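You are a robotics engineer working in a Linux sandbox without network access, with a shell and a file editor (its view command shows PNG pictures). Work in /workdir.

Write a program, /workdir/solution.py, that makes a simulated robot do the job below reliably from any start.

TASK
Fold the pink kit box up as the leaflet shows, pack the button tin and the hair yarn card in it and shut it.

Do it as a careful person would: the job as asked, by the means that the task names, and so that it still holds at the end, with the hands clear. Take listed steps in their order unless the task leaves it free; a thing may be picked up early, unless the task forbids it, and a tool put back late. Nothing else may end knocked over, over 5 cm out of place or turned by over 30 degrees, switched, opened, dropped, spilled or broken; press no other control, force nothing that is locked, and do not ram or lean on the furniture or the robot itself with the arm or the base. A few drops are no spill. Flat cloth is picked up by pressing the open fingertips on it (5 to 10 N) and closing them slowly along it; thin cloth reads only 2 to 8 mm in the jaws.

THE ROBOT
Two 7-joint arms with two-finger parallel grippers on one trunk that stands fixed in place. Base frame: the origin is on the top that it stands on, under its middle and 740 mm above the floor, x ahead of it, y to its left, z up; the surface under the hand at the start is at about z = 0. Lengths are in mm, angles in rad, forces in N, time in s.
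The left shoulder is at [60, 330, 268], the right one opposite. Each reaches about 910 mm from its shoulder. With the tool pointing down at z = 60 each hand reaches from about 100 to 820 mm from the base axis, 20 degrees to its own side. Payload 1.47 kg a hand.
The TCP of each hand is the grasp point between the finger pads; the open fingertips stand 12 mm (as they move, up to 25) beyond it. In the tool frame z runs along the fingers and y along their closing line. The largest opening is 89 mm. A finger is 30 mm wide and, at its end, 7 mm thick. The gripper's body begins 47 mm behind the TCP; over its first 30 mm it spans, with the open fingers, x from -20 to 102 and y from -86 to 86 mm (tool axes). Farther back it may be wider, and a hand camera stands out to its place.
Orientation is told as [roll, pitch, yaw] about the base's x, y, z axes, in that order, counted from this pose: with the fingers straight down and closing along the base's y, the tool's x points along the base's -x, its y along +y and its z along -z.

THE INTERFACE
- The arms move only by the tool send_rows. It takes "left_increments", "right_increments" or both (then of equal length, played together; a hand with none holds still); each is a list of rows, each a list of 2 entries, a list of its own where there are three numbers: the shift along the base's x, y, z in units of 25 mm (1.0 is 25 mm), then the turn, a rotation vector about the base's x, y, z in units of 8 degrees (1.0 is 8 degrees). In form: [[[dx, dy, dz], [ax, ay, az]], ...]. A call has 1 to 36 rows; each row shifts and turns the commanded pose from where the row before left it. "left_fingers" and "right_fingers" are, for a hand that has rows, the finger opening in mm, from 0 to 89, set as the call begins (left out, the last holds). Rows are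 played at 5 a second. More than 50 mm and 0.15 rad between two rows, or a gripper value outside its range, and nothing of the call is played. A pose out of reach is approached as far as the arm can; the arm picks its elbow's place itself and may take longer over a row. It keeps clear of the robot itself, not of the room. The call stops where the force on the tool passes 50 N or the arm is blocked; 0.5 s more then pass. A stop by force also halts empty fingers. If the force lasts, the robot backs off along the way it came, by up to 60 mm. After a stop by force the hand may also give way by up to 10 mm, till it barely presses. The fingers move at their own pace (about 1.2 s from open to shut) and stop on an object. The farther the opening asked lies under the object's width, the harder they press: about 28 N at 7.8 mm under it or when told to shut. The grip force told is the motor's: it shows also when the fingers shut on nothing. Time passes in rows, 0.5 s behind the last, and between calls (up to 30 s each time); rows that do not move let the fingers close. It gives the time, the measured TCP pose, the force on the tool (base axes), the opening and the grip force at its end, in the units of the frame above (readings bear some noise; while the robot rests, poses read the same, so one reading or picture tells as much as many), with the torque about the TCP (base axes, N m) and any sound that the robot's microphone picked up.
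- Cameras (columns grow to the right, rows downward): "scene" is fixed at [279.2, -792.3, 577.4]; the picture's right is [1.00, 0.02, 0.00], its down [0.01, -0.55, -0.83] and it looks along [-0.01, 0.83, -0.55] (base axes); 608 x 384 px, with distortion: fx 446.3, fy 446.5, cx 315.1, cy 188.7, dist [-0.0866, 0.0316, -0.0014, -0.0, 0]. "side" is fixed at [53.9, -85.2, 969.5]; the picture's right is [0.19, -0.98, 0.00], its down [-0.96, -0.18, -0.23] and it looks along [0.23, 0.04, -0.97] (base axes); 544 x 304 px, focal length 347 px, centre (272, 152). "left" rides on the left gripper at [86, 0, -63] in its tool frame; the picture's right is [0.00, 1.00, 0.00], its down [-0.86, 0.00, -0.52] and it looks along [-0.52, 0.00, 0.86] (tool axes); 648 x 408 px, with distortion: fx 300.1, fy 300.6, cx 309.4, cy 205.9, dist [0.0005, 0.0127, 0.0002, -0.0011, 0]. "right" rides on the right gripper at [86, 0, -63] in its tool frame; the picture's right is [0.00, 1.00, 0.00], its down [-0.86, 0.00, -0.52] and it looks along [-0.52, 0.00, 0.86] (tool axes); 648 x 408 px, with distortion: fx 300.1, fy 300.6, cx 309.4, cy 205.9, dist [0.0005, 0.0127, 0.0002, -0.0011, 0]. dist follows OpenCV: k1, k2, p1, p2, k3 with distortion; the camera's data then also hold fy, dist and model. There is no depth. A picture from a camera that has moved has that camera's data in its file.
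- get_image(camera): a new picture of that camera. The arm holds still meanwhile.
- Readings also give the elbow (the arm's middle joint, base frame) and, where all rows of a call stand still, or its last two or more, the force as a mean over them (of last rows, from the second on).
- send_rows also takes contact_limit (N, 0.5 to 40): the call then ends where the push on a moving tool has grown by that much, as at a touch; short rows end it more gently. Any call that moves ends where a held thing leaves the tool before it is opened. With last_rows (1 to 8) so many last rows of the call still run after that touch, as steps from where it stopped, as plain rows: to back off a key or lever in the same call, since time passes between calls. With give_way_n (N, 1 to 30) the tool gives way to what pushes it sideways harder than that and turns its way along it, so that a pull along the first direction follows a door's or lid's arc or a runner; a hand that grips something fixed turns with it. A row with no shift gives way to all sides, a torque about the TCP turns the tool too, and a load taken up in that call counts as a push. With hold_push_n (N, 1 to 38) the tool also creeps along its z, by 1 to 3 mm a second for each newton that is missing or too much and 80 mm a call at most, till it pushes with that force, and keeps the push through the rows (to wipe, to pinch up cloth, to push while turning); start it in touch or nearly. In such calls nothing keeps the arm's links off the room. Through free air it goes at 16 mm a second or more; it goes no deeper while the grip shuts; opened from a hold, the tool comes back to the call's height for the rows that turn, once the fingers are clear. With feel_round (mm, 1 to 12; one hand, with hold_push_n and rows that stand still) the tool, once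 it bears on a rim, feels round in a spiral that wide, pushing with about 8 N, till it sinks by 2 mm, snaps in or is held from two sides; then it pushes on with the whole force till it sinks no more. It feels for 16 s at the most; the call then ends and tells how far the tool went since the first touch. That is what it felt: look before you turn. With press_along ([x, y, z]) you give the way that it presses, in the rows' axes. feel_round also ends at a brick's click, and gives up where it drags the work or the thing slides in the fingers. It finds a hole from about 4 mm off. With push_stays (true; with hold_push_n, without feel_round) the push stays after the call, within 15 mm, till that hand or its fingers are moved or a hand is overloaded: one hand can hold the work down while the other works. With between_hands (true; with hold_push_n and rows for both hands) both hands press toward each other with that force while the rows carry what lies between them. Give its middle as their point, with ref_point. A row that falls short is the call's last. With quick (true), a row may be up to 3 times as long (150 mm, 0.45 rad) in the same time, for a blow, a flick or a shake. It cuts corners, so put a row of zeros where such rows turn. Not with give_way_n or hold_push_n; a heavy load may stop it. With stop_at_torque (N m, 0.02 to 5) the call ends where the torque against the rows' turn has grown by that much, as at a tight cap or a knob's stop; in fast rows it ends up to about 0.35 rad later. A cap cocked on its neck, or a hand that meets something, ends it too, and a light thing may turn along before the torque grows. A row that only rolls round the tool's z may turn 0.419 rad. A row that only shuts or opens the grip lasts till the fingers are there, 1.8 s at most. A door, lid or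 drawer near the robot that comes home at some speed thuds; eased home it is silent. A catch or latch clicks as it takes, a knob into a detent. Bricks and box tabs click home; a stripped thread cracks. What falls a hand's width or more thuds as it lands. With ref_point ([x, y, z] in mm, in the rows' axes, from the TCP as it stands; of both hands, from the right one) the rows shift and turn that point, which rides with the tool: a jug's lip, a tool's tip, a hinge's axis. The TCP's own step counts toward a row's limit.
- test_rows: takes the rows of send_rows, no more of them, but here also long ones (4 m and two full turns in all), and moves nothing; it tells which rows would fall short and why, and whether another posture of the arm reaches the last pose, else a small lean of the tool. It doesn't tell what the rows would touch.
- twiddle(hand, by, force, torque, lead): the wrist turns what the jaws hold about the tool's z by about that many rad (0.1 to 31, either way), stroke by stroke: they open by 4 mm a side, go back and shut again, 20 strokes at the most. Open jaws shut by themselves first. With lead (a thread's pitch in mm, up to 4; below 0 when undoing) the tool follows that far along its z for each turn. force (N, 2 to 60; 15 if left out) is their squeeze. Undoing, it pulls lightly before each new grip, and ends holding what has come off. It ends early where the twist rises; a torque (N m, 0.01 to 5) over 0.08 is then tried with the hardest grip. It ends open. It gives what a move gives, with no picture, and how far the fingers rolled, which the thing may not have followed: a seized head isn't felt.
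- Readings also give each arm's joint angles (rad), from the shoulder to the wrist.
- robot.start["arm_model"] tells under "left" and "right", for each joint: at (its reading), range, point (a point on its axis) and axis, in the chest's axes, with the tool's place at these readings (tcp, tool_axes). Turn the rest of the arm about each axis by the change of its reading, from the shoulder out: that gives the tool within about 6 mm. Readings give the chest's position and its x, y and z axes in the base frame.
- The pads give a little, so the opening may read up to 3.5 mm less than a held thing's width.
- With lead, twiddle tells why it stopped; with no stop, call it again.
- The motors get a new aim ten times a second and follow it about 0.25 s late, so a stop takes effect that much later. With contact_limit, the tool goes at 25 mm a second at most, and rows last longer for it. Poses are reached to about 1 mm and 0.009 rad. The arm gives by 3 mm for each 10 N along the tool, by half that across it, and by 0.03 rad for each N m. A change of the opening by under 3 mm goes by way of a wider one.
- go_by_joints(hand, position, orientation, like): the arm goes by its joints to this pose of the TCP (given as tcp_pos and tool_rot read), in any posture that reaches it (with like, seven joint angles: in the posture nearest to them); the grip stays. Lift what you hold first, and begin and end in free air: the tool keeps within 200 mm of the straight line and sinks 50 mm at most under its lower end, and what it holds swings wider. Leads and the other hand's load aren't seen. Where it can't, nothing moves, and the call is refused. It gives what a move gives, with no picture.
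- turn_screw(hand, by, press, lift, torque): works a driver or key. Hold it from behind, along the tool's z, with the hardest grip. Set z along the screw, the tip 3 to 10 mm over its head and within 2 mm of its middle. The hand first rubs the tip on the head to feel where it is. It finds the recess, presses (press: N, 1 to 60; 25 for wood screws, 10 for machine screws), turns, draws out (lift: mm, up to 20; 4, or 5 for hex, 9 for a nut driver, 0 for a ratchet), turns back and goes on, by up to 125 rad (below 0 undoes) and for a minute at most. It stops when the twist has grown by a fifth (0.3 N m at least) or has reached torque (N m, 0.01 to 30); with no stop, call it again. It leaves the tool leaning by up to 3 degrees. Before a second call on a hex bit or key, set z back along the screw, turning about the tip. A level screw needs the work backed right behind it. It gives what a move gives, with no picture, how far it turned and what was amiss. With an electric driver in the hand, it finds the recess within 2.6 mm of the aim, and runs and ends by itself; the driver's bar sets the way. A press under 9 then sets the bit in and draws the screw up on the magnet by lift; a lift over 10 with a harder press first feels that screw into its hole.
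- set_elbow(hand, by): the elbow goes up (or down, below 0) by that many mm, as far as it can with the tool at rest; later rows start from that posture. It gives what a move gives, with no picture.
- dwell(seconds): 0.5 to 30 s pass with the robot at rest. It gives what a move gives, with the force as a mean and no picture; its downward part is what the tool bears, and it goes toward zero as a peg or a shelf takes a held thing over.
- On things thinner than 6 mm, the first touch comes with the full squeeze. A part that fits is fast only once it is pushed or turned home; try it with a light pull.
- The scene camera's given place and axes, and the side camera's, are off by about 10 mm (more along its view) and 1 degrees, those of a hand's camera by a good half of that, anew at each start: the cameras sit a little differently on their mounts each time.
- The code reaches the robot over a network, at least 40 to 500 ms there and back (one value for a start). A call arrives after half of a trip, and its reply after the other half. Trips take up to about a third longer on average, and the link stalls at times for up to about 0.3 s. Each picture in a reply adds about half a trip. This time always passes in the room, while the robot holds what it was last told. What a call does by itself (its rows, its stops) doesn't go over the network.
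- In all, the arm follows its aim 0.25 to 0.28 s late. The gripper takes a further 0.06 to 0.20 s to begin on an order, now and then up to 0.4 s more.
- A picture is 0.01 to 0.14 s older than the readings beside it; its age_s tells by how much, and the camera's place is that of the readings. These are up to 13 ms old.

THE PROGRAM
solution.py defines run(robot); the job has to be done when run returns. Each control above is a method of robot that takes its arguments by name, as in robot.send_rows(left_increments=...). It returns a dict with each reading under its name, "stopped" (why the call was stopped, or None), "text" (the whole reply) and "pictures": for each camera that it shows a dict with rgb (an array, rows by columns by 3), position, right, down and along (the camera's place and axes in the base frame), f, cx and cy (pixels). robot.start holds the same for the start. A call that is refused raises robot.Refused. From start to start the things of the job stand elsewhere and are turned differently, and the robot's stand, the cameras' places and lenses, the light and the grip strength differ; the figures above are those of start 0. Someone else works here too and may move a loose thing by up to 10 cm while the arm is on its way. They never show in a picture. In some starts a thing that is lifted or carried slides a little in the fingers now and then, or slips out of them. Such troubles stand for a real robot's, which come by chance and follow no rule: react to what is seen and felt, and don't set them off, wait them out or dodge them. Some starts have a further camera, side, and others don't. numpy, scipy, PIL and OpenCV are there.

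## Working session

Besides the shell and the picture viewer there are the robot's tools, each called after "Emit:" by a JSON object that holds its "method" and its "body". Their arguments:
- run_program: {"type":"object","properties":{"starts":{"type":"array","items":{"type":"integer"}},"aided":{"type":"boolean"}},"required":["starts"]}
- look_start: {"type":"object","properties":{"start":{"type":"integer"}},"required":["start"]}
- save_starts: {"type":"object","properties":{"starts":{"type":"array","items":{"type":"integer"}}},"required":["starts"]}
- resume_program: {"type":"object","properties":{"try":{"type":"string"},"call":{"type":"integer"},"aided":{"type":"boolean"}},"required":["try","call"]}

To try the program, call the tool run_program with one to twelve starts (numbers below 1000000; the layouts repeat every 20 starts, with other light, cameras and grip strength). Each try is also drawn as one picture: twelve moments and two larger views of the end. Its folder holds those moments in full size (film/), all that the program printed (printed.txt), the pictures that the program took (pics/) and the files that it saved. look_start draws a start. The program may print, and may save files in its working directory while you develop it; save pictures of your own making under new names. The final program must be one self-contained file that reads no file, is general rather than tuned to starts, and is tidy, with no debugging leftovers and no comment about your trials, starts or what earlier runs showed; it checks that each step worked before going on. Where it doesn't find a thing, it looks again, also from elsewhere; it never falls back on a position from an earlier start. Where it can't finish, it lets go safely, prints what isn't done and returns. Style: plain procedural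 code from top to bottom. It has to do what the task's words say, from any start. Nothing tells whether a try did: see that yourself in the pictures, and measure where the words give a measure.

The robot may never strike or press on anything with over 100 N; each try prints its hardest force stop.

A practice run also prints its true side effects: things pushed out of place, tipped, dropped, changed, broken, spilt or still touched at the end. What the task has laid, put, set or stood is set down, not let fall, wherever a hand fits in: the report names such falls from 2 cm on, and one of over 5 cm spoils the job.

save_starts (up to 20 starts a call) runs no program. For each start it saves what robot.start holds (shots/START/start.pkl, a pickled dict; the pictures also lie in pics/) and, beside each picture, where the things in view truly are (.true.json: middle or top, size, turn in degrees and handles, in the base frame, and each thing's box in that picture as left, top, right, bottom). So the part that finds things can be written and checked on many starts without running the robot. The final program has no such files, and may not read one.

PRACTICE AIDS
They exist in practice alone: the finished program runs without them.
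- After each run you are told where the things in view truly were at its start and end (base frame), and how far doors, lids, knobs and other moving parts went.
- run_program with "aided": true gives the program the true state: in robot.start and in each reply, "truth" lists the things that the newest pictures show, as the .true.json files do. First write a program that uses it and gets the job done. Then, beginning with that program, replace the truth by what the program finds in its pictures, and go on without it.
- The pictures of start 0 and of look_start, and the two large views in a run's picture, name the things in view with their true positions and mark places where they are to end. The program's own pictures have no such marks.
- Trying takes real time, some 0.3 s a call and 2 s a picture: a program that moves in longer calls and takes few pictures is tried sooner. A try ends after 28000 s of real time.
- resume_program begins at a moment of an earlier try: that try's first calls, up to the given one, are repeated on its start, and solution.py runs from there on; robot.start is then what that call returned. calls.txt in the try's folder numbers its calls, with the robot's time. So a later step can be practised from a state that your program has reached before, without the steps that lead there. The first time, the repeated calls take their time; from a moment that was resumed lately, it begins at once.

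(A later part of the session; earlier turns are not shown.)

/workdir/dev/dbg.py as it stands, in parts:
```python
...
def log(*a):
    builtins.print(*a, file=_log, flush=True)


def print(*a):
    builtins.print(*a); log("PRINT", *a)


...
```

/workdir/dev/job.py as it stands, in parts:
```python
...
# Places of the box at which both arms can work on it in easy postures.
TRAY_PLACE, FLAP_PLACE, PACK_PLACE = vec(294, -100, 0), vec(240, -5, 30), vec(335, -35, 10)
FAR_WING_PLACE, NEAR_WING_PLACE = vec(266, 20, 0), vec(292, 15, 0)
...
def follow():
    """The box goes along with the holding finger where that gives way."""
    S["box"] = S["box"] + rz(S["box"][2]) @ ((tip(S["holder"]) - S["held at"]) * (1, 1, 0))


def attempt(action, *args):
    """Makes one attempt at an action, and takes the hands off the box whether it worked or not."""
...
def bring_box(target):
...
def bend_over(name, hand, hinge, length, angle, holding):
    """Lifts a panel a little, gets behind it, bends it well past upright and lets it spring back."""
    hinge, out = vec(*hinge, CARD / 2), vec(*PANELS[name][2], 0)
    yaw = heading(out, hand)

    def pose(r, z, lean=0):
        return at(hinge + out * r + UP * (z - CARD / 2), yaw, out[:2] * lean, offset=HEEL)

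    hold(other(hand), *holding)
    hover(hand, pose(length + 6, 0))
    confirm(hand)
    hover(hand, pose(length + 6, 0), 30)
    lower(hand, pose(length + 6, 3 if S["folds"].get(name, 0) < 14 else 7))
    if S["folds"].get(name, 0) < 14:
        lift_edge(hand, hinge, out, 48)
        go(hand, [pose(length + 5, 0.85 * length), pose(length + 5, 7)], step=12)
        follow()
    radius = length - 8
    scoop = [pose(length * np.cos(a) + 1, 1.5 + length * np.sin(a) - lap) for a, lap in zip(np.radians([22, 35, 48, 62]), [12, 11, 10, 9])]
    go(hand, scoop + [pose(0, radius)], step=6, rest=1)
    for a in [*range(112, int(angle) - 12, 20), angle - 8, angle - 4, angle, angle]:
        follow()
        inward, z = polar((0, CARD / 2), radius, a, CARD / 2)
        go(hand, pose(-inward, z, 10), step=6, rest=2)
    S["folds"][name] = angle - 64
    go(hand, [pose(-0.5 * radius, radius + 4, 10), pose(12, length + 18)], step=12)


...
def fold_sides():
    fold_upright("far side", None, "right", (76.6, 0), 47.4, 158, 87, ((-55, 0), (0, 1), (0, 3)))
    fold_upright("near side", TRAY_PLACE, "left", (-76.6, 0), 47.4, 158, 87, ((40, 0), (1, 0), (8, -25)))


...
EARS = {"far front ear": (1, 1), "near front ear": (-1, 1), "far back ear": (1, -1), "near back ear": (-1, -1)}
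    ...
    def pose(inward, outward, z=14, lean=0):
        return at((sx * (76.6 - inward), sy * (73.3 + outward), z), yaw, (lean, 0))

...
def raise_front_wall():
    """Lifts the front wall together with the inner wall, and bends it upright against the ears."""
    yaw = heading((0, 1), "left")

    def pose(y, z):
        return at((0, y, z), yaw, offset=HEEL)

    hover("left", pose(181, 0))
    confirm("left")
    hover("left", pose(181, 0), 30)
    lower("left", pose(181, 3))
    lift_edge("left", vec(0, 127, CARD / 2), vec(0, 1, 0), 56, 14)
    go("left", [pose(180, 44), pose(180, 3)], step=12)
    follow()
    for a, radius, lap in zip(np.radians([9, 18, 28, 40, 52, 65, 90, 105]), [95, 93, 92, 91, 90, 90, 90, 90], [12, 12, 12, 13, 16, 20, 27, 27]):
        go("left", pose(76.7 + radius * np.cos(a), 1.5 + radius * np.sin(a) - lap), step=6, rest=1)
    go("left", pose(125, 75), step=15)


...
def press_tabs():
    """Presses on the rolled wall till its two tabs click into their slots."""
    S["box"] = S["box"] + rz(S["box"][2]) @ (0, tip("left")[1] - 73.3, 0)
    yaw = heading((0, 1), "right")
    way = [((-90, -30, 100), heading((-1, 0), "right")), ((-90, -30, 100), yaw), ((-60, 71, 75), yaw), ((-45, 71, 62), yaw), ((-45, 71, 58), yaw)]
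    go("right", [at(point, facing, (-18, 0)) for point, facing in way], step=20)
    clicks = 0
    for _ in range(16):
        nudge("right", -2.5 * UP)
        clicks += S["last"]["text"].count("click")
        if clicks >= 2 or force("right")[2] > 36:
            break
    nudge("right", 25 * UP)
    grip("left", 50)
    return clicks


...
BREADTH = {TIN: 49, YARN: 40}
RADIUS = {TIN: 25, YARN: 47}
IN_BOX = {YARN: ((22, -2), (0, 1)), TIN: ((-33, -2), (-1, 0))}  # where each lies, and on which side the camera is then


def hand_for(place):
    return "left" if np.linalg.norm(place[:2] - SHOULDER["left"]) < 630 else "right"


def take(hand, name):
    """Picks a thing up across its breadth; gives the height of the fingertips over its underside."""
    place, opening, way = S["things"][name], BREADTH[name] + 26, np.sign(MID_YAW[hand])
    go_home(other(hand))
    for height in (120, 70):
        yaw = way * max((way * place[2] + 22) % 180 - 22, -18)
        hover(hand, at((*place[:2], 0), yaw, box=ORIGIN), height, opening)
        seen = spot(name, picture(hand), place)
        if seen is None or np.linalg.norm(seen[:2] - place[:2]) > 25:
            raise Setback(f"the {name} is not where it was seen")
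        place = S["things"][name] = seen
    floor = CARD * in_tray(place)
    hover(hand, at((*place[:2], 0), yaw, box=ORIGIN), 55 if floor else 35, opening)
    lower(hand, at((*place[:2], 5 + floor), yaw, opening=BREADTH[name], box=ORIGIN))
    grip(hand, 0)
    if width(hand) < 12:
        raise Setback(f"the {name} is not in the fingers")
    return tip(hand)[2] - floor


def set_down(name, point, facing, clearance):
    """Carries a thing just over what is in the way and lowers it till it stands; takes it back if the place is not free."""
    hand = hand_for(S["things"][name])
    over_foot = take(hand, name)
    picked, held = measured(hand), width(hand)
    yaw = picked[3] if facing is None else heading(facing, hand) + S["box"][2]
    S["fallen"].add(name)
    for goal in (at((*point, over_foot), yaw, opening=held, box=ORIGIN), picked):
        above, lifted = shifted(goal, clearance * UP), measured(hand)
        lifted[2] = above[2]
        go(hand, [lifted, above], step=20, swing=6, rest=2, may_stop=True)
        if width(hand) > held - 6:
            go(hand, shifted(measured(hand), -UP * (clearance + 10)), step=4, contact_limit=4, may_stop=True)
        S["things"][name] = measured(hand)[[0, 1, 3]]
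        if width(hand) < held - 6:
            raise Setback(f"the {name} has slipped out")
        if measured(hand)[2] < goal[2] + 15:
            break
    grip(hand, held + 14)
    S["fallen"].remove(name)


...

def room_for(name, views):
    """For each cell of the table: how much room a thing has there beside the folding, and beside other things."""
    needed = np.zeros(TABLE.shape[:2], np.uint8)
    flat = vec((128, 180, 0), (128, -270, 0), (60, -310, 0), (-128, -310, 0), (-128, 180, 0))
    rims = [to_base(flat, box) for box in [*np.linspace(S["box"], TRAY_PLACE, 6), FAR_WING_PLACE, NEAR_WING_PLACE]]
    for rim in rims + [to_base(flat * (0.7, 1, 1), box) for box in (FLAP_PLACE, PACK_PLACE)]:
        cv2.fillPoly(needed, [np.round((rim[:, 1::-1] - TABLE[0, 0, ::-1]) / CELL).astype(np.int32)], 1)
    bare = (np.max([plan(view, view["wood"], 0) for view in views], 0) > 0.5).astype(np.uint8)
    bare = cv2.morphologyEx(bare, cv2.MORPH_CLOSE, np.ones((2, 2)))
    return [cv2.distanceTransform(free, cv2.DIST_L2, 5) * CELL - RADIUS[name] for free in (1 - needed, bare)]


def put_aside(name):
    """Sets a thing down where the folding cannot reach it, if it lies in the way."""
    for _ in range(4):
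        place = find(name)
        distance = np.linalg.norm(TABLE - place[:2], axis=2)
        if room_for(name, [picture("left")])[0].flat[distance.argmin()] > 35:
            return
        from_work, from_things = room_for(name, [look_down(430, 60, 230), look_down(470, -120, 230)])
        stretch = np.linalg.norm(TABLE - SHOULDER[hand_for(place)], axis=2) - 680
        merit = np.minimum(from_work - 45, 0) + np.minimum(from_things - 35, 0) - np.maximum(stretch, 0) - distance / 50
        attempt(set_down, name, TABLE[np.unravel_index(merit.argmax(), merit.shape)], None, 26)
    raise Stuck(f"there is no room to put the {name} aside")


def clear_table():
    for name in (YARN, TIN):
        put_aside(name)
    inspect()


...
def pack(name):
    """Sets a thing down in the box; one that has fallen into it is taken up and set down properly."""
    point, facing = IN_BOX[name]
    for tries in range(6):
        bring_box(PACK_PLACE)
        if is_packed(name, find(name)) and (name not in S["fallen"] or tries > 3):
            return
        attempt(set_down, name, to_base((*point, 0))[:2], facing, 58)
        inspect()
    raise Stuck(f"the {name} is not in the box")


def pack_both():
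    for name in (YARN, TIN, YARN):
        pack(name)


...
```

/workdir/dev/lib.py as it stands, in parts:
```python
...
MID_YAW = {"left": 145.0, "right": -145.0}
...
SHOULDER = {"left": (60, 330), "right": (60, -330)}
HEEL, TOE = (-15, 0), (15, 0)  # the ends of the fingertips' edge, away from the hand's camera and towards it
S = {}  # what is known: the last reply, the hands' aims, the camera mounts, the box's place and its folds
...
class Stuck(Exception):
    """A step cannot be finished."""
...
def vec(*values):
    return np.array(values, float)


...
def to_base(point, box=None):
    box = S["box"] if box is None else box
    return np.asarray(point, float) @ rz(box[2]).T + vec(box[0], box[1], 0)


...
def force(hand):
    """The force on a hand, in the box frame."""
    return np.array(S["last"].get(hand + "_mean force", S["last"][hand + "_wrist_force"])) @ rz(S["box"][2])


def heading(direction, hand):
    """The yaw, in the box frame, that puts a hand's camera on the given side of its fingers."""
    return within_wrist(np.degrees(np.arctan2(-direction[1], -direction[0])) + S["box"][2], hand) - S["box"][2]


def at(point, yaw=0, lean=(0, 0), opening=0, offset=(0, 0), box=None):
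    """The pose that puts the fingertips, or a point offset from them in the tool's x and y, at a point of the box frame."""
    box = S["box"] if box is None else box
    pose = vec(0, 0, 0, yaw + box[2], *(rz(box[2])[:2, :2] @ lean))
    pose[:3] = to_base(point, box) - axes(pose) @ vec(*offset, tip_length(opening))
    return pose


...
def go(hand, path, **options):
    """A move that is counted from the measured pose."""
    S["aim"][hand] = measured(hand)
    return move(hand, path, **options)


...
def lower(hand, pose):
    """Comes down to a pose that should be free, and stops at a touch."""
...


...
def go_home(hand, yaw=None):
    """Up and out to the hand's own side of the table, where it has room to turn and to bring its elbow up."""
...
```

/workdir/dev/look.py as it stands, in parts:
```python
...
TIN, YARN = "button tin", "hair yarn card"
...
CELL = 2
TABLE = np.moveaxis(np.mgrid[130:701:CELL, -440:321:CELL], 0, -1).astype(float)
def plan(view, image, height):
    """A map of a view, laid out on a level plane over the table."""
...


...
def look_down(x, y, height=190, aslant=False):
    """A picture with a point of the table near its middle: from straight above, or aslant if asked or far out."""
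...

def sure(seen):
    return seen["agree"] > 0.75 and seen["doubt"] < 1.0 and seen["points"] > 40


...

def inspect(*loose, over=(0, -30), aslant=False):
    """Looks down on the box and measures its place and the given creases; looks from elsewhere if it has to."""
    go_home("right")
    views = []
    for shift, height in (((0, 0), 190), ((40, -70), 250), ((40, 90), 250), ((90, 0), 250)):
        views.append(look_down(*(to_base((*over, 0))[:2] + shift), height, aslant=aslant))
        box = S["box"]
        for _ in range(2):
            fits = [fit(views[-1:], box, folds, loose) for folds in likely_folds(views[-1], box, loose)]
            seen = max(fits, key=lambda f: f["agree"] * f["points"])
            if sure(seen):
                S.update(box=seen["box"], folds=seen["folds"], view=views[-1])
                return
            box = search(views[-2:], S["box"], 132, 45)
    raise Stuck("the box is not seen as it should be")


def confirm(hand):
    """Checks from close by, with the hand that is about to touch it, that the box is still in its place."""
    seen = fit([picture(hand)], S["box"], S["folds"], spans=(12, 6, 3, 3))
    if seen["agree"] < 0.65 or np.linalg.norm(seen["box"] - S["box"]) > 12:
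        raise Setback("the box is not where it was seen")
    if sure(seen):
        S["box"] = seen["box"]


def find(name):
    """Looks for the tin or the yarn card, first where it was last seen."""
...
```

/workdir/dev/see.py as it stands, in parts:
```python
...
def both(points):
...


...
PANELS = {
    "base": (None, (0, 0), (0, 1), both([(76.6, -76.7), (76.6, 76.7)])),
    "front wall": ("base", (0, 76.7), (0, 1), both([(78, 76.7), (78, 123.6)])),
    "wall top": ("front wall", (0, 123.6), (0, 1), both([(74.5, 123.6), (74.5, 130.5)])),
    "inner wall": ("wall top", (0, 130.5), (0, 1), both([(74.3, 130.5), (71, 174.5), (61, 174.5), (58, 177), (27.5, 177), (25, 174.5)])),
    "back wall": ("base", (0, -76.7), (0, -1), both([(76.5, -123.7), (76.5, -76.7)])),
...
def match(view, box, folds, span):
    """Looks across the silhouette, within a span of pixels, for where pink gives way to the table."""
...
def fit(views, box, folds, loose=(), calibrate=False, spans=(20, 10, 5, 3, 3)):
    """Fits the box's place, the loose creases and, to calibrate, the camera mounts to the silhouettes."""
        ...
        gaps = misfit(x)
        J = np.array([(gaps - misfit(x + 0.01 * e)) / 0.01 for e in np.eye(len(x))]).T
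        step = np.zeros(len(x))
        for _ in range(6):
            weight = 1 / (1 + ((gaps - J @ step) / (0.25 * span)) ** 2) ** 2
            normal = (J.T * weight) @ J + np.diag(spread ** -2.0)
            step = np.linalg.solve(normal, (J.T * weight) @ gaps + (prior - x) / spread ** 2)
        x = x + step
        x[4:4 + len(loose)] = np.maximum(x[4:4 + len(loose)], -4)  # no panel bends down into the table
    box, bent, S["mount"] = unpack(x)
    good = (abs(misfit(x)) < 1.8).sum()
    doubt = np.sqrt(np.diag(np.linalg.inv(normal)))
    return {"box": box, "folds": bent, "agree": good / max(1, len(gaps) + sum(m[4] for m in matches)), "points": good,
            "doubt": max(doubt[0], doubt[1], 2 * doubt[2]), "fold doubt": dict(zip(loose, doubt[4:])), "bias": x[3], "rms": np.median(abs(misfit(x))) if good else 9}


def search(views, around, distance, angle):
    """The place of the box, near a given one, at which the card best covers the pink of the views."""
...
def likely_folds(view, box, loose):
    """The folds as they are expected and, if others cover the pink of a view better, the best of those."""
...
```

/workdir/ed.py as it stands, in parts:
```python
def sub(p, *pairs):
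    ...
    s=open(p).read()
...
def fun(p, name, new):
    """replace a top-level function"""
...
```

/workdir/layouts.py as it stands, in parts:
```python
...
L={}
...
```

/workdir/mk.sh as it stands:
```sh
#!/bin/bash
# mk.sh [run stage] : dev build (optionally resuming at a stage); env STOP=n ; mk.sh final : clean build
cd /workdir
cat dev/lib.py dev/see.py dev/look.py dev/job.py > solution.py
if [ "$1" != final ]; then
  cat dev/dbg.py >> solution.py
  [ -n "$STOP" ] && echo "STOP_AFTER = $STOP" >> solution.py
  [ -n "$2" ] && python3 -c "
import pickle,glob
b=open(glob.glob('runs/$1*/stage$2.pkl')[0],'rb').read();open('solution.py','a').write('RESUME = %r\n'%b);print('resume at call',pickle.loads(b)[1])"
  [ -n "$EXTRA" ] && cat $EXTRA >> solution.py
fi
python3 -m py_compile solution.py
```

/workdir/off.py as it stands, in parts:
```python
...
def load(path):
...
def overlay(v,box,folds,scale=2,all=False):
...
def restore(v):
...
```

```bash
cd /workdir; grep -hE "FIT.*inspect.*(ns 1[01]|fs 9[5-9]|lid 106|flap 63)" -A1 -B1 runs/051*/log.txt | grep FIT | sed -E 's/ l [0-9. -]+ err/ err/' | cut -c1-150; echo; grep FIT runs/051_start7/log.txt | sed -E 's/ l [0-9. -]+ err/ err/' | awk '{for(i=1;i<=NF;i++) if($i=="ag" && $(i+1)<0.8) print}' | cut -c1-120 | head -20; for d in runs/051*; do echo -n "${d#*start}:"; grep -oE "ag [0-9.]+" $d/log.txt | awk '{print $2}' | sort -n | awk '{a[NR]=$1} END{printf " n%d med %s q10 %s; ", NR, a[int(NR/2)], a[int(NR/10)+1]}'; done
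```

```text
  FIT [186] inspect err 0.2 -0.0 -0.2 ag 0.75 n261 d0.19 ns 109.9(89.2)+-0.4 | 
  FIT [186] inspect err 0.3 0.0 -0.2 ag 0.85 n253 d0.19 ns 89.4(89.2)+-0.3 | 
  FIT [258] inspect err 0.2 -0.9 -0.1 ag 0.97 n294 d0.21 fs 90.9(89.8)+-0.2 ns 89.9(89.4)+-0.3 | 
  FIT [258] inspect err -0.2 -0.9 -0.0 ag 0.96 n272 d0.20 fs 95.3(89.8)+-0.8 ns 90.5(89.4)+-0.3 | 
  FIT ear far front ear 82.0 (83.6)
  FIT [188] inspect err 0.6 -1.0 -0.1 ag 0.75 n269 d0.16 ns 109.6(90.7)+-0.4 | 
  FIT [188] inspect err 0.9 -1.1 -0.2 ag 0.88 n273 d0.17 ns 90.9(90.7)+-0.3 | 
  FIT [260] inspect err 0.2 -1.5 0.0 ag 0.99 n315 d0.15 fs 91.9(91.2)+-0.2 ns 92.6(91.6)+-0.3 | 
  FIT [260] inspect err 0.1 -1.5 0.1 ag 0.99 n307 d0.15 fs 96.3(91.2)+-0.8 ns 92.7(91.6)+-0.3 | 
  FIT ear far front ear 85.0 (86.7)
  FIT [187] inspect err 0.2 -0.1 -0.0 ag 0.65 n180 d0.16 ns 109.4(88.0)+-0.4 | 
  FIT [187] inspect err 0.3 -0.1 -0.0 ag 0.82 n181 d0.16 ns 88.4(88.0)+-0.3 | 
  FIT [671] inspect err -0.2 0.7 -0.2 ag 0.92 n153 d0.30 bw 85.5(87.4)+-0.5 lid 94.1(94.2)+-0.4 | 
  FIT [671] inspect err -0.3 0.8 -0.2 ag 0.93 n158 d0.30 bw 85.1(87.4)+-0.5 lid 106.6(94.2)+-1.0 | 
  FIT [254] inspect err 0.7 -0.6 -0.0 ag 1.00 n287 d0.20 fs 91.4(90.1)+-0.2 ns 91.5(90.9)+-0.2 | 
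  FIT [254] inspect err 0.6 -0.7 0.0 ag 1.00 n279 d0.20 fs 95.3(90.1)+-0.6 ns 91.7(90.9)+-0.3 | 
  FIT ear far front ear 86.0 (85.6)
  FIT [182] inspect err 0.9 -1.0 -0.2 ag 0.64 n209 d0.19 ns 109.7(88.3)+-0.5 | 
  FIT [182] inspect err 1.0 -1.0 -0.2 ag 0.77 n218 d0.20 ns 88.1(88.3)+-0.3 | 
  FIT [163] inspect err -0.6 0.2 0.2 ag 0.63 n213 d0.18 ns 111.8(90.8)+-0.4 | 
  FIT [163] inspect err -0.7 0.2 0.2 ag 0.75 n217 d0.18 ns 92.6(90.8)+-0.3 | 
  FIT [165] inspect err -0.0 -0.1 -0.1 ag 0.74 n276 d0.15 ns 106.2(90.8)+-0.5 | 
  FIT [165] inspect err 0.1 -0.1 -0.1 ag 0.88 n282 d0.16 ns 90.9(90.8)+-0.3 | 
  FIT [236] inspect err -0.7 -0.4 0.2 ag 0.77 n213 d0.18 fs 98.9(91.9)+-1.7 ns 93.3(91.7)+-0.3 | 
  FIT [236] inspect err -0.7 -0.4 0.2 ag 0.78 n214 d0.18 fs 99.1(91.9)+-1.7 ns 93.3(91.7)+-0.3 | 
  FIT ear far front ear 83.0 (85.9)
  FIT [478] inspect err 5.8 -1.2 -1.2 ag 0.72 n139 d0.22 flap 78.6(76.1)+-0.7 | 
  FIT [478] inspect err 6.1 -1.0 -1.4 ag 0.61 n112 d0.28 flap 63.9(76.1)+-17.0 | 
  FIT [478] inspect err 5.8 -1.2 -1.2 ag 0.72 n140 d0.23 flap 78.7(76.1)+-0.7 | 

  FIT [163] inspect err -0.6 0.2 0.2 ag 0.63 n213 d0.18 ns 111.8(90.8)+-0.4 | 
  FIT [163] inspect err -0.7 0.2 0.2 ag 0.75 n217 d0.18 ns 92.6(90.8)+-0.3 | 
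  FIT [163] inspect err -0.7 0.2 0.2 ag 0.75 n217 d0.18 ns 92.6(90.8)+-0.3 | 
  FIT [163] inspect err -0.7 0.2 0.2 ag 0.75 n217 d0.18 ns 92.6(90.8)+-0.3 | 
  FIT [165] inspect err -0.0 -0.1 -0.1 ag 0.74 n276 d0.15 ns 106.2(90.8)+-0.5 | 
  FIT [236] inspect err -0.7 -0.4 0.2 ag 0.77 n213 d0.18 fs 98.9(91.9)+-1.7 ns 93.3(91.7)+-0.3 | 
  FIT [236] inspect err -0.7 -0.4 0.2 ag 0.78 n214 d0.18 fs 99.1(91.9)+-1.7 ns 93.3(91.7)+-0.3 | 
  FIT [246] confirm err -0.4 2.3 0.1 ag 0.69 n75 d0.38 | 
  FIT [423] inspect err -1.0 -0.9 0.4 ag 0.76 n205 d0.18 nw 88.8(88.9)+-0.5 | 
  FIT [478] inspect err 5.8 -1.2 -1.2 ag 0.72 n139 d0.23 flap 78.6(76.1)+-0.7 | 
  FIT [478] inspect err 5.8 -1.2 -1.2 ag 0.72 n139 d0.22 flap 78.6(76.1)+-0.7 | 
  FIT [478] inspect err 6.1 -1.0 -1.4 ag 0.61 n112 d0.28 flap 63.9(76.1)+-17.0 | 
  FIT [478] inspect err 5.8 -1.2 -1.2 ag 0.72 n140 d0.23 flap 78.7(76.1)+-0.7 | 
  FIT [480] inspect err -0.6 -1.3 0.3 ag 0.76 n170 d0.25 flap 78.3(76.1)+-0.5 | 
  FIT [524] inspect err -1.3 -0.9 0.4 ag 0.72 n132 d0.19 | 
  FIT [524] inspect err -1.3 -0.9 0.4 ag 0.72 n132 d0.19 | 
  FIT [526] inspect err -1.9 -3.5 0.8 ag 0.62 n148 d0.18 | 
  FIT [526] inspect err -1.9 -3.5 0.8 ag 0.62 n148 d0.18 | 
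  FIT [528] inspect err 0.4 0.6 0.1 ag 0.79 n104 d0.53 | 
  FIT [547] inspect err -1.2 -0.9 0.2 ag 0.69 n129 d0.20 | 
1: n43 med 0.92 q10 0.82; 11: n42 med 0.91 q10 0.82; 12: n39 med 0.91 q10 0.80; 15: n44 med 0.96 q10 0.88; 16: n40 med 0.93 q10 0.85; 17: n44 med 0.94 q10 0.83; 18: n43 med 0.92 q10 0.83; 19: n48 med 0.95 q10 0.86; 20: n40 med 0.96 q10 0.88; 33: n40 med 0.93 q10 0.83; 4: n45 med 0.91 q10 0.82; 7: n62 med 0.77 q10 0.65; 
```

```bash
cd /workdir; grep FIT runs/051_start7/log.txt | head -8 | cut -c1-150; cat > /tmp/a.py <<'E'
exec(open('/workdir/off.py').read())
def show(p):
    v=restore(load('runs/'+p))
    f={**S['folds'],**v['tfolds']}
    r=fit([v],np.array(v['tbox']),f)
    print(p,r['agree'],r['points'],r['bias'],r['rms'],r['box'],v['tbox'],S['mount'])
    a=overlay(v,r['box'],f,scale=1)
    n,pt,e,no,w=match(v,r['box'],f,3)
    b=np.dstack([v['pink'],v['wood']*0.5,v['pink']])*255;b=b.astype(np.uint8).copy()
    for q in e: cv2.circle(b,tuple(np.round(q).astype(int)),1,(255,255,255),-1)
    print(len(n),w)
    return np.hstack([a,b])
import sys
cv2.imwrite('v/a.png',np.vstack([show(p) for p in sys.argv[1:]]))
E
cp /tmp/a.py show.py; python3 show.py 051_start7/v0163 051_start7/v0478 051_start7/v0526
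```

```text
  FIT [27] calibrate l 283.6 -111.3 -14.4 err 0.1 1.8 -0.4 ag 0.94 n1862 d0.11 | 
  FIT [57] inspect l 284.2 -113.0 -14.6 err 1.3 -0.1 -0.3 ag 0.82 n210 d0.14 | 
  FIT [69] confirm r 284.0 -115.0 -14.1 err -0.5 -0.2 0.3 ag 0.87 n184 d0.19 | 
  FIT [103] inspect l 285.3 -117.0 -14.5 err 1.0 0.2 -0.2 ag 0.93 n253 d0.15 fs 93.7(91.3)+-0.3 | 
  FIT [107] confirm r 284.7 -117.2 -14.1 err 0.4 -0.1 0.2 ag 0.82 n126 d0.42 | 
  FIT [116] inspect l 295.2 -99.0 -0.1 err 1.0 -0.0 -0.1 ag 0.92 n278 d0.13 | 
  FIT [126] confirm l 295.3 -97.8 0.0 err -0.0 0.8 -0.2 ag 0.88 n169 d0.20 | 
  FIT [163] inspect l 297.2 -99.6 0.9 err -0.6 0.2 0.2 ag 0.63 n213 d0.18 ns 111.8(90.8)+-0.4 | 
051_start7/v0163 0.9343283582089552 313 0.13529945252592387 0.47308851875245006 [297.55 -98.71   0.79] [297.75846528955816, -99.78589227332026, 0.730735840877156] {'left': array([ 5.17,  5.96,  5.31,  0.03,  0.39, -0.04]), 'right': array([-1.76,  2.78, -2.29, -0.15,  0.24,  0.49])}
332 4
051_start7/v0478 0.9746192893401016 192 0.14508841544807696 0.19982331964519312 [244.14  -4.54  30.12] [244.4559613518736, -3.9827770167070042, 29.971785042495654] {'left': array([ 5.17,  5.96,  5.31,  0.03,  0.39, -0.04]), 'right': array([-1.76,  2.78, -2.29, -0.15,  0.24,  0.49])}
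197 0
051_start7/v0526 0.970954356846473 234 0.13281818274415697 0.2767139163960085 [333.79 -35.96  10.41] [334.4304971198621, -35.68301872401007, 10.304083963254095] {'left': array([ 5.17,  5.96,  5.31,  0.03,  0.39, -0.04]), 'right': array([-1.76,  2.78, -2.29, -0.15,  0.24,  0.49])}
241 0
```

View /workdir/v/a.png

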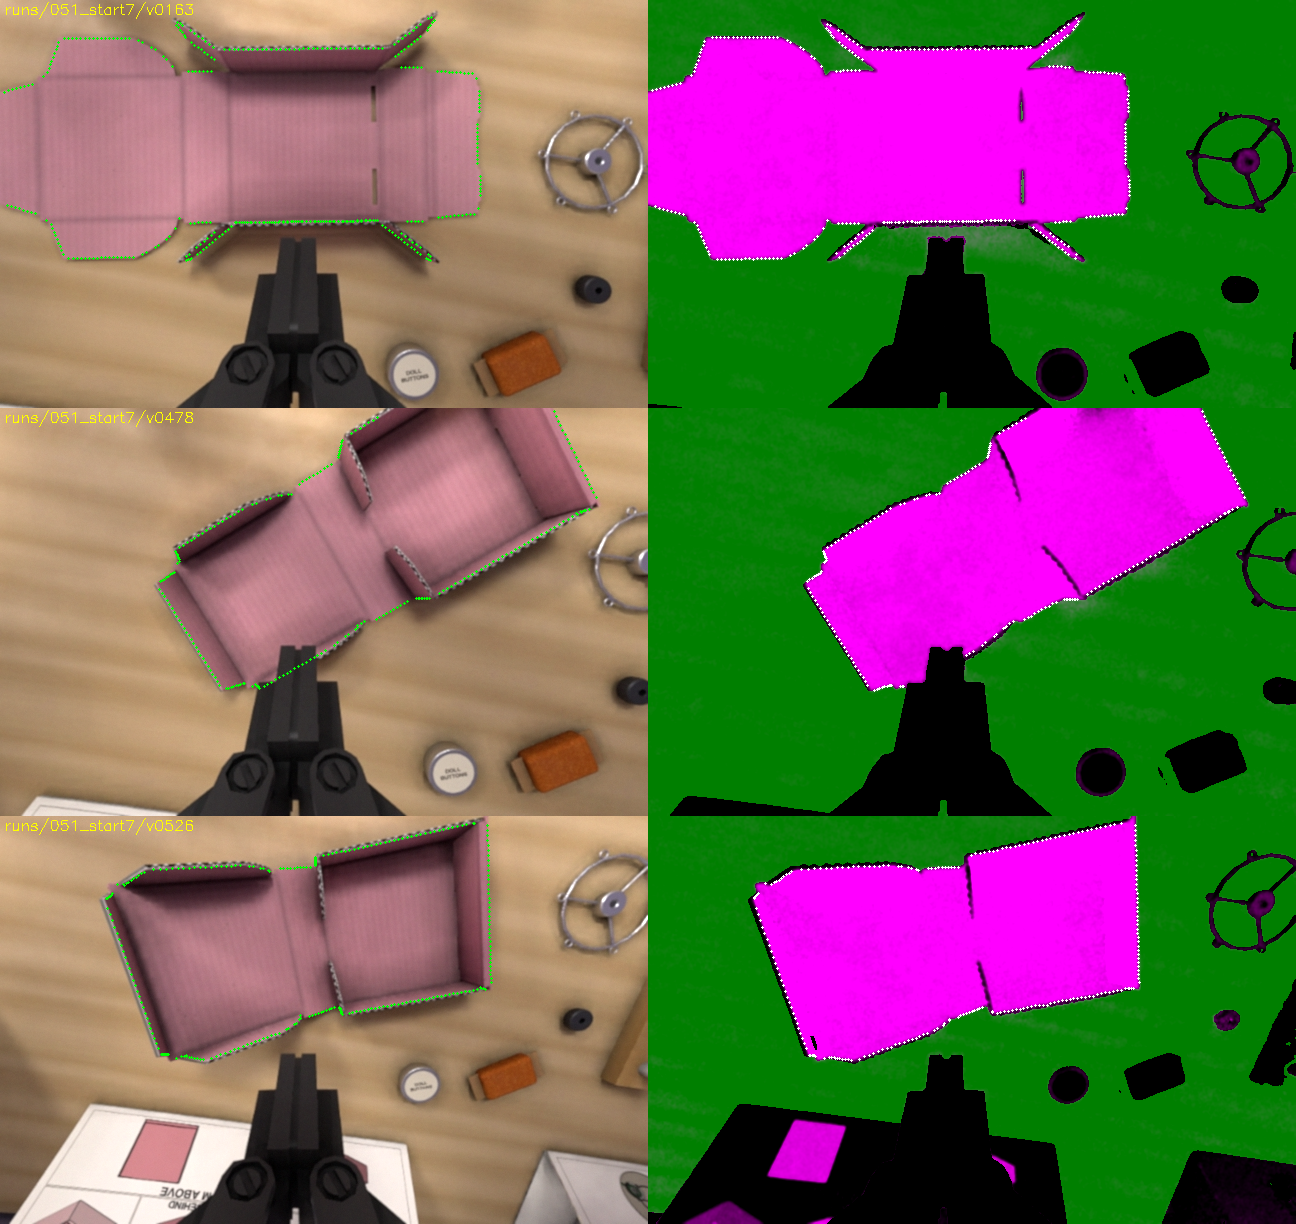

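```bash
cd /workdir; python3 - <<'E'
import json,glob
exec(open('/workdir/layouts.py').read().split("if __name__")[0])
for n in ('thread guide ring','thumb nut','thread stand leaflet','white mast rod','thread stand base','doll wig','hair yarn card','button tin'):
    t=L[1].get(n) or L[0].get(n); print(n,t and {k:t[k] for k in('centre','size','yaw')})
import re
for d in sorted(glob.glob('runs/051*')):
    s=open(d+'/log.txt').read()
    c=re.findall(r'FIT \[(\d+)\] inspect.* ns \d',s.split('STAGE 3')[0])[-1]
    f=json.load(open(d+'/v%04d.json'%int(c)))['tfolds']
    print([f.get(n) for n in ('far front ear','far back ear','near front ear','near back ear')],end=' ')
E
grep -A12 "STAGE 5" runs/051_start18/log.txt >/dev/null; awk '/STAGE 5/{f=1} f' runs/051_start18/log.txt | grep -E "lift_edge|bend_over|FIT" | head -30 | cut -c1-130
```

```text
thread guide ring None
thumb nut {'centre': [405.0, 149.0, 8.0], 'size': [27.0, 27.0, 16.0], 'yaw': -99.0}
thread stand leaflet None
white mast rod {'centre': [463.0, 231.0, 53.0], 'size': [17.0, 17.0, 96.0], 'yaw': -99.0}
thread stand base None
doll wig {'centre': [150.0, -540.0, 17.0], 'size': [48.0, 47.0, 34.0], 'yaw': -124.0}
hair yarn card {'centre': [438.0, -265.0, 10.0], 'size': [85.0, 40.0, 19.0], 'yaw': -79.0}
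button tin {'centre': [468.0, -77.0, 10.0], 'size': [49.0, 49.0, 19.0], 'yaw': -124.0}
[-36.3, -36.3, -37.1, -37.1] [-36.2, -36.3, -36.7, -36.7] [-37.7, -37.8, -37.3, -37.4] [-35.8, -35.8, -36.6, -36.7] [-36.0, -36.0, -37.7, -37.7] [-36.1, -36.2, -35.6, -35.6] [-37.7, -37.8, -36.5, -36.5] [-36.0, -36.0, -36.3, -36.3] [-36.3, -36.3, -36.2, -36.2] [-36.1, -36.2, -36.6, -36.7] [-36.5, -36.5, -36.5, -36.6] [-38.7, -38.7, -36.8, -36.9]   FIT [330] confirm l 301.9 -95.9 1.5 err -2.5 0.1 0.5 ag 0.97 n96 d0.17 | 
  FIT [339] inspect l 268.5 20.6 0.3 err -1.4 0.1 0.2 ag 0.94 n241 d0.14 | 
[350] bend_over/hover | r 131.2 -209.1 109.4 F -0.2 0.4 -0.1 j 0.1 -0.2 0.3   
  FIT [351] confirm r 270.0 16.9 0.3 err -0.6 -1.7 0.2 ag 0.94 n133 d0.34 | 
[352] bend_over/hover | r 132.1 -207.8 29.9 F -0.0 0.2 -0.7 j 0.0 0.0 0.3   
[353] bend_over/lower | r 130.8 -207.6 2.4 F -0.2 -0.1 0.9 POSTURE 0.0 0.1 0.3 2.6 -0.1 0.4 0.5 z555   
[358] lift_edge/nudge | r 130.1 -208.0 0.0 F 2.0 0.1 3.8 POSTURE 0.0 0.1 0.3 2.6 -0.1 0.4 0.5 z553   
[359] lift_edge/nudge | r 127.2 -207.9 0.0 F 2.4 -0.8 4.0 POSTURE 0.0 0.1 0.3 2.6 -0.1 0.4 0.5 z553   
[360] lift_edge/nudge | r 125.8 -208.0 0.1 F 4.2 0.1 0.8 POSTURE 0.0 0.1 0.3 2.6 -0.1 0.4 0.5 z556   
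[361] lift_edge/nudge | r 125.8 -208.1 0.2 F 9.0 -1.4 0.2 POSTURE 0.1 0.1 0.3 2.6 -0.1 0.4 0.5 z556   
[362] lift_edge/nudge | r 125.7 -208.1 0.5 F 11.3 -1.0 0.5 POSTURE 0.1 0.1 0.3 2.6 -0.1 0.4 0.5 z554   
[363] lift_edge/nudge | r 125.6 -208.1 0.5 F 11.7 -1.1 0.7 POSTURE 0.1 0.1 0.3 2.6 -0.1 0.4 0.5 z554   
[364] lift_edge/nudge | r 126.0 -211.1 5.9 F 12.1 -1.5 -1.3 POSTURE 0.0 0.1 0.3 2.7 -0.1 0.4 0.5 z558   fw=8.1
[365] lift_edge/nudge | r 124.7 -210.8 11.2 F 12.6 -1.5 -1.4 POSTURE 0.0 0.0 0.3 2.7 -0.1 0.4 0.4 z558   fw=16.0
[366] lift_edge/nudge | r 123.0 -209.7 17.4 F 11.9 -2.9 -0.1 POSTURE 0.1 0.0 0.3 2.7 -0.0 0.4 0.4 z562   fw=25.0
[367] lift_edge/nudge | r 119.8 -209.4 23.5 F 10.7 -1.8 1.7   fw=33.9
[368] lift_edge/nudge | r 116.2 -209.4 28.0 F 10.5 -1.5 3.7   fw=42.7
[369] lift_edge/nudge | r 111.3 -209.1 32.7 F 10.1 -3.1 6.6   fw=52.8
[370] fold_upright/bend_over | r 122.8 -207.7 2.6 F -0.2 0.2 4.5   fw=-0.0
[371] fold_upright/bend_over | r 86.6 -208.9 29.1 F -0.4 -0.2 0.1   fw=10.8
[372] fold_upright/bend_over | r 77.1 -207.1 28.3 F -0.1 0.2 -0.2   
[373] fold_upright/bend_over | r 67.7 -207.6 22.4 F 0.3 -0.2 -0.1   
[374] fold_upright/bend_over | r 62.6 -208.5 16.7 F -0.3 0.0 0.0   
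[375] fold_upright/bend_over | r 60.8 -208.3 15.3 F 0.5 0.4 -0.3   
[376] fold_upright/bend_over | r 59.9 -207.4 14.1 F 0.1 0.3 -0.3   
[377] fold_upright/bend_over | r 59.5 -208.4 13.0 F -0.0 -0.0 -0.2   
[378] fold_upright/bend_over | r 99.4 -208.4 57.6 F -0.3 0.6 0.5   
  FIT [383] inspect l 267.9 18.0 0.2 err -0.1 -0.6 -0.1 ag 0.77 n191 d0.16 fw 66.0(10.9)+-5.0 | 
  FIT [383] inspect l 267.9 18.0 0.3 err -0.1 -0.6 -0.1 ag 0.83 n206 d0.16 fw 8.8(10.9)+-4.4 | 
[393] bend_over/hover | r 131.5 -207.5 109.0 F -0.2 0.2 0.1 j 0.1 -0.2 0.3   
```

```bash
cd /workdir; cat > /tmp/e.py <<'E'
exec(open('/workdir/ed.py').read())
sub('see',('''np.maximum(x[4:4 + len(loose)], -4)  # no panel bends down into the table''','''np.clip(x[4:4 + len(loose)], -4, 93)  # a panel rests between flat and square'''))
fun('look','inspect','''
def inspect(*loose, over=(0, -30), aslant=False):
    """Looks down on the box and measures its place and the given creases; looks from elsewhere if it has to."""
    go_home("right")
    views = []
    for shift, height, least in (((0, 0), 190, 0.75), ((40, -70), 250, 0.75), ((40, 90), 250, 0.7), ((90, 0), 250, 0.65), ((0, 0), 220, 0.6)):
        views.append(look_down(*(to_base((*over, 0))[:2] + shift), height, aslant=aslant))
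        box = S["box"]
        for _ in range(2):
            fits = [fit(views[-1:], box, folds, loose) for folds in likely_folds(views[-1], box, loose)]
            seen = max(fits, key=lambda f: f["agree"] * f["points"])
            if sure(seen, least):
                S.update(box=seen["box"], folds=seen["folds"], view=views[-1])
                return
            box = search(views[-2:], S["box"], 132, 45)
    raise Stuck("the box is not seen as it should be")
''')
sub('look',('''def sure(seen):
    return seen["agree"] > 0.75 and''','''def sure(seen, least=0.75):
    return seen["agree"] > least and'''),
('seen["agree"] < 0.65 or','seen["agree"] < 0.6 or'))
sub('job',
('vec(294, -100, 0)','vec(294, -103, 0)'),
('''        go(hand, [pose(length + 5, 0.85 * length), pose(length + 5, 7)], step=12)
        follow()
''','''        go(hand, pose(length + 14, 0.85 * length), step=12, rest=1)
        follow()
        lower(hand, pose(length + 6, 7))
'''),
('''    lower(hand, pose(length + 6, 3 if S["folds"].get(name, 0) < 14 else 7))
''','''    lower(hand, pose(length + 6, 5 if S["folds"].get(name, 0) < 14 else 7))
'''),
('''[pose(0, radius)], step=6, rest=1)''','''[pose(0, radius)], step=6, rest=1, contact_limit=15)'''),
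('''pose(-inward, z, 10), step=6, rest=2)
    S["folds"][name] = angle - 64
''','''pose(-inward, z, 10), step=6, rest=2, contact_limit=15)
    S["folds"][name] = min(angle - 62, 90)
    S["folds"].update({ear: -36 for ear in EARS if PANELS[ear][0] == name})  # the flat panels push the ears outwards
'''),
('((-55, 0), (0, 1), (0, 3))','((-55, 0), (0.35, 1), (0, 3))'),
('''        return at((0, y, z), yaw, offset=HEEL)
''','''        return at((15, y, z), yaw, offset=HEEL)
'''),
('''    lower("left", pose(181, 3))
''','''    lower("left", pose(181, 5))
'''),
('''    go("left", [pose(180, 44), pose(180, 3)], step=12)
    follow()
''','''    go("left", pose(188, 44), step=12, rest=1)
    follow()
    lower("left", pose(180, 5))
'''),
('''        if clicks >= 2 or force("right")[2] > 36:
''','''        if force("right")[2] > 35:
'''),
('''    """Presses on the rolled wall till its two tabs click into their slots."""''','''    """Presses the rolled wall flat; tells how many of its tabs have clicked into their slots."""'''),
('''IN_BOX = {YARN: ((22, -2), (0, 1)), TIN: ((-33, -2), (-1, 0))}  # where each lies, and on which side the camera is then
''','''IN_BOX = {YARN: ((22, -2), 90), TIN: ((-33, -2), 0)}  # where each lies, and the hand's yaw then

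# The room that the box and the fingers round it need, before and after the front wall is locked.
LID_ROOM = [(150, -190), (150, -225), (25, -345)]
FLAT_ROOM, TRAY_ROOM = both([(35, 215), (145, 125), (162, 0)] + LID_ROOM), both([(85, 100), (85, -124)] + LID_ROOM)
'''),
('''        yaw = way * max((way * place[2] + 22) % 180 - 22, -18)
''','''        yaw = grasp_yaw(place[2], hand)
'''),
('''    place, opening, way = S["things"][name], BREADTH[name] + 26, np.sign(MID_YAW[hand])
''','''    place, opening = S["things"][name], BREADTH[name] + 26
'''),
('''def take(hand, name):''','''def grasp_yaw(yaw, hand):
    """Of the two yaws that lay the fingers along a line, the one that turns the camera towards the robot or inwards."""
    way = np.sign(MID_YAW[hand])
    return way * max((way * yaw + 22) % 180 - 22, -18)


def take(hand, name):'''),
('''def set_down(name, point, facing, clearance):''','''def set_down(name, point, yaw, clearance):'''),
('''    yaw = picked[3] if facing is None else heading(facing, hand) + S["box"][2]
''',''),
('''at((*point, over_foot), yaw, opening''','''at((*point, over_foot), grasp_yaw(yaw, hand), opening'''),
('''        go(hand, [lifted, above], step=20''','''        corner = (lifted + above) / 2
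        corner[:2] = (lifted[0], above[1]) if above[1] > lifted[1] else (above[0], lifted[1])  # round the raised lid
        go(hand, [lifted, corner, above], step=20'''),
)
fun('job','room_for','''
def gap_to(mask):
    """For each cell of the table, how far it is from the cells of a mask."""
    return cv2.distanceTransform((~mask).astype(np.uint8), cv2.DIST_L2, 5) * CELL


def work_area():
    """The cells of the table that the rest of the folding needs."""
    rims = [(TRAY_ROOM, box) for box in (S["box"], TRAY_PLACE, FAR_WING_PLACE, NEAR_WING_PLACE, FLAP_PLACE, PACK_PLACE)]
    if not S["locked"]:
        rims += [(FLAT_ROOM, box) for box in np.linspace(S["box"], TRAY_PLACE, 6)]
    needed = (TABLE[..., 1] < -70).astype(np.uint8)
    for rim, box in rims:
        corners = to_base([(*corner, 0) for corner in rim], box)
        cv2.fillPoly(needed, [np.round((corners[:, 1::-1] - TABLE[0, 0, ::-1]) / CELL).astype(np.int32)], 1)
    return needed > 0


def free_place(name, views):
    """A place for a thing, in reach, beside the work, and with room for the hand between all else that stands there."""
    work, place = work_area(), S["things"][name]
    gaps = {thing: np.linalg.norm(TABLE - where[:2], axis=2) - RADIUS[thing] for thing, where in S["things"].items()}
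    bare = np.max([plan(view, view["wood"], 0) > 0.5 for view in views] + [gap < 20 for gap in gaps.values()], 0)
    cluttered = cv2.morphologyEx((~bare & (gap_to(work) > 10)).astype(np.uint8), cv2.MORPH_OPEN, np.ones((3, 3))) > 0
    lacks = [RADIUS[name] + 28 - gap for gap in (gap_to(work), gaps[TIN if name == YARN else YARN])]
    lacks += [(105 - gap_to(cluttered)) / 2, np.linalg.norm(TABLE - SHOULDER[hand_for(place)], axis=2) - 680]
    cost = np.maximum(lacks, 0).sum(0) + gaps[name] / 50
    return TABLE[np.unravel_index(cost.argmin(), cost.shape)]
''')
fun('job','put_aside','''
def put_aside(name):
    """Sets a thing down where the folding cannot reach it, if it lies in the way."""
    for _ in range(5):
        place = find(name)
        if np.linalg.norm(TABLE[work_area()] - place[:2], axis=1).min() > RADIUS[name] + 10:
            return
        attempt(set_down, name, free_place(name, [look_down(450, 90, 230), look_down(470, -100, 230)]), 0, 26)
    raise Stuck(f"there is no room to put the {name} aside")
''')
sub('job',('''def clear_table():
''','''def clear_table():
    find(TIN)
'''),
('''    point, facing = IN_BOX[name]
    for tries in range(6):
        bring_box(PACK_PLACE)
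''','''    point, yaw = IN_BOX[name]
    for tries in range(6):
'''),
('[:2], facing, 58)','[:2], S["box"][2] + yaw, 58)'),
('''def pack_both():
''','''def pack_both():
    bring_box(PACK_PLACE)
'''))
E
python3 /tmp/e.py; cat > place.py <<'E'
import re,sys
exec(open('/workdir/off.py').read())
ims=[]
for d in sys.argv[1:]:
    V=[json.load(open(f)) | {'f_':f} for f in sorted(glob.glob(f'runs/{d}/v00*.json'))]
    P=[v['f_'] for v in V if v['stack'][-3:]==['put_aside','look_down','picture']][:2]
    views=[load(p) for p in P]; restore(views[0]); S['locked']=False
    S['things']={}
    for v in V[:12]+[views[0],views[1]]:
        for n,t in v['things'].items(): S['things'].setdefault(n,vec(t[0],t[1],t[3]))
    im=np.dstack([plan(views[0],views[0]['rgb'][...,2-k].astype(float),0) for k in range(3)]).astype(np.uint8).copy()
    im[work_area()]//=2
    px=lambda p:tuple(np.round((p[1::-1]-TABLE[0,0,::-1])/CELL).astype(int))
    for n in (YARN,TIN):
        p=S['things'][n]
        if np.linalg.norm(TABLE[work_area()] - p[:2], axis=1).min() <= RADIUS[n] + 10:
            q=free_place(n,views); S['things'][n]=vec(*q,0)
            print(d,n,p,hand_for(p),q,round(np.linalg.norm(TABLE[work_area()] - q, axis=1).min()-RADIUS[n]))
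        cv2.circle(im,px(S['things'][n]),RADIUS[n]//2,(0,255,0),1)
    cv2.putText(im,d,(4,14),0,0.5,(0,255,255))
    ims.append(im[:,100:])
cv2.imwrite('v/a.png',np.vstack([np.hstack(ims[i:i+4]) for i in range(0,len(ims),4)]))
E
python3 place.py 051_start17 051_start1 051_start4 051_start7 051_start11 051_start15 051_start16 051_start18 050_start3 050_start10 050_start14 050_start9
```

```text
051_start17 hair yarn card [ 405. -143.  -67.] left [482. 130.] 48
051_start17 button tin [396.  79.  34.] left [582. 144.] 164
051_start1 hair yarn card [ 438. -265.  -79.] right [510.  46.] 29
051_start1 button tin [ 468.  -77. -124.] left [610.  62.] 109
051_start4 hair yarn card [ 463. -220. -112.] right [536.  68.] 61
051_start4 button tin [481. -16. -95.] left [504. -26.] 21
051_start7 hair yarn card [ 473. -210.  -64.] right [522. 106.] 72
051_start11 hair yarn card [ 441. -148.  -84.] left [542. 132.] 29
051_start11 button tin [469. -29. -99.] left [642. 140.] 150
051_start15 hair yarn card [508. -44. -85.] left [602. 168.] 106
051_start16 hair yarn card [ 438. -121.  -79.] left [464. 132.] 35
051_start16 button tin [364. 148. 110.] left [558. 166.] 154
051_start18 hair yarn card [ 427. -160.  -66.] left [478. 154.] 60
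051_start18 button tin [446.  59. -86.] left [576. 174.] 174
050_start3 hair yarn card [ 323. -167. -125.] left [460. 126.] 28
050_start3 button tin [429.   6. -98.] left [560. 142.] 145
050_start10 hair yarn card [ 396. -154. -131.] left [460. 126.] 28
050_start10 button tin [390.   6. -73.] left [560. 140.] 145
050_start14 hair yarn card [538. -70. -67.] left [554.  82.] 84
050_start9 hair yarn card [ 482. -102. -108.] left [554. 154.] 30
050_start9 button tin [525.  47.  41.] left [652. 174.] 149
```

View /workdir/v/a.png

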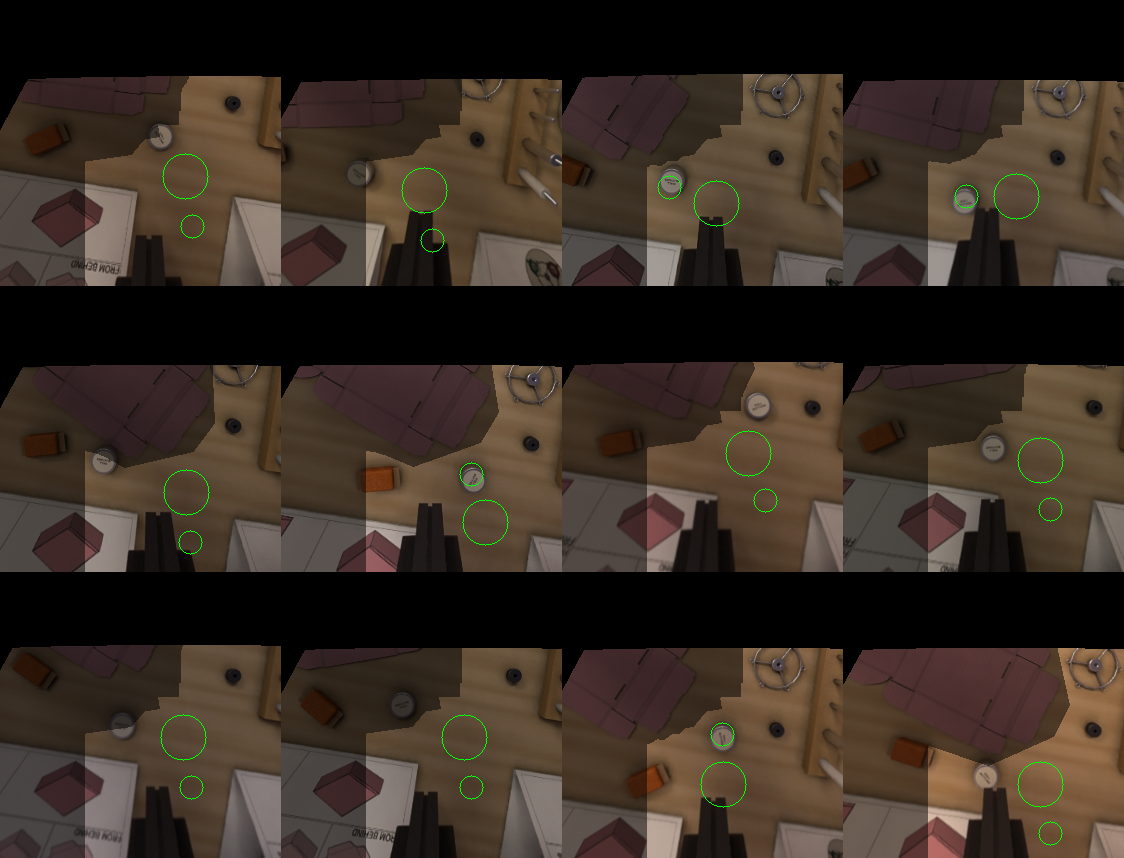

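```bash
cd /workdir; python3 reg.py 051 | cut -c1-170 | grep -v "'lid'" | head; ./mk.sh
cp dev/job.py old/job_051b.py
```

```text
135
runs/051_start1/v0186 ['near side'] true [89.2] old [109.9] new [89.4] ag 0.85 sure True fd [0.3]
runs/051_start1/v0277 ['front wall', 'wall top', 'inner wall'] true [0.1, -0.8, 0.8] old [-1.1, -4.0, 18.5] new [-1.1 -4.  18.5] ag 0.96 sure True fd [ 1.8 14.1 14.2]
runs/051_start12/v0188 ['near side'] true [90.7] old [109.6] new [90.9] ag 0.88 sure True fd [0.3]
runs/051_start17/v0187 ['near side'] true [88.0] old [109.4] new [88.4] ag 0.82 sure True fd [0.3]
runs/051_start18/v0383 ['far wing'] true [10.9] old [66.0] new [8.8] ag 0.83 sure True fd [4.4]
runs/051_start19/v0136 ['far side'] true [23.8] old [-4.0] new [28.9] ag 1.00 sure True fd [1.1]
runs/051_start4/v0182 ['near side'] true [88.3] old [109.7] new [88.1] ag 0.77 sure True fd [0.3]
runs/051_start4/v0376 ['far wing'] true [67.4] old [3.7] new [67.3] ag 0.94 sure True fd [0.6]
runs/051_start7/v0163 ['near side'] true [90.8] old [111.8] new [92.6] ag 0.75 sure False fd [0.3]
```

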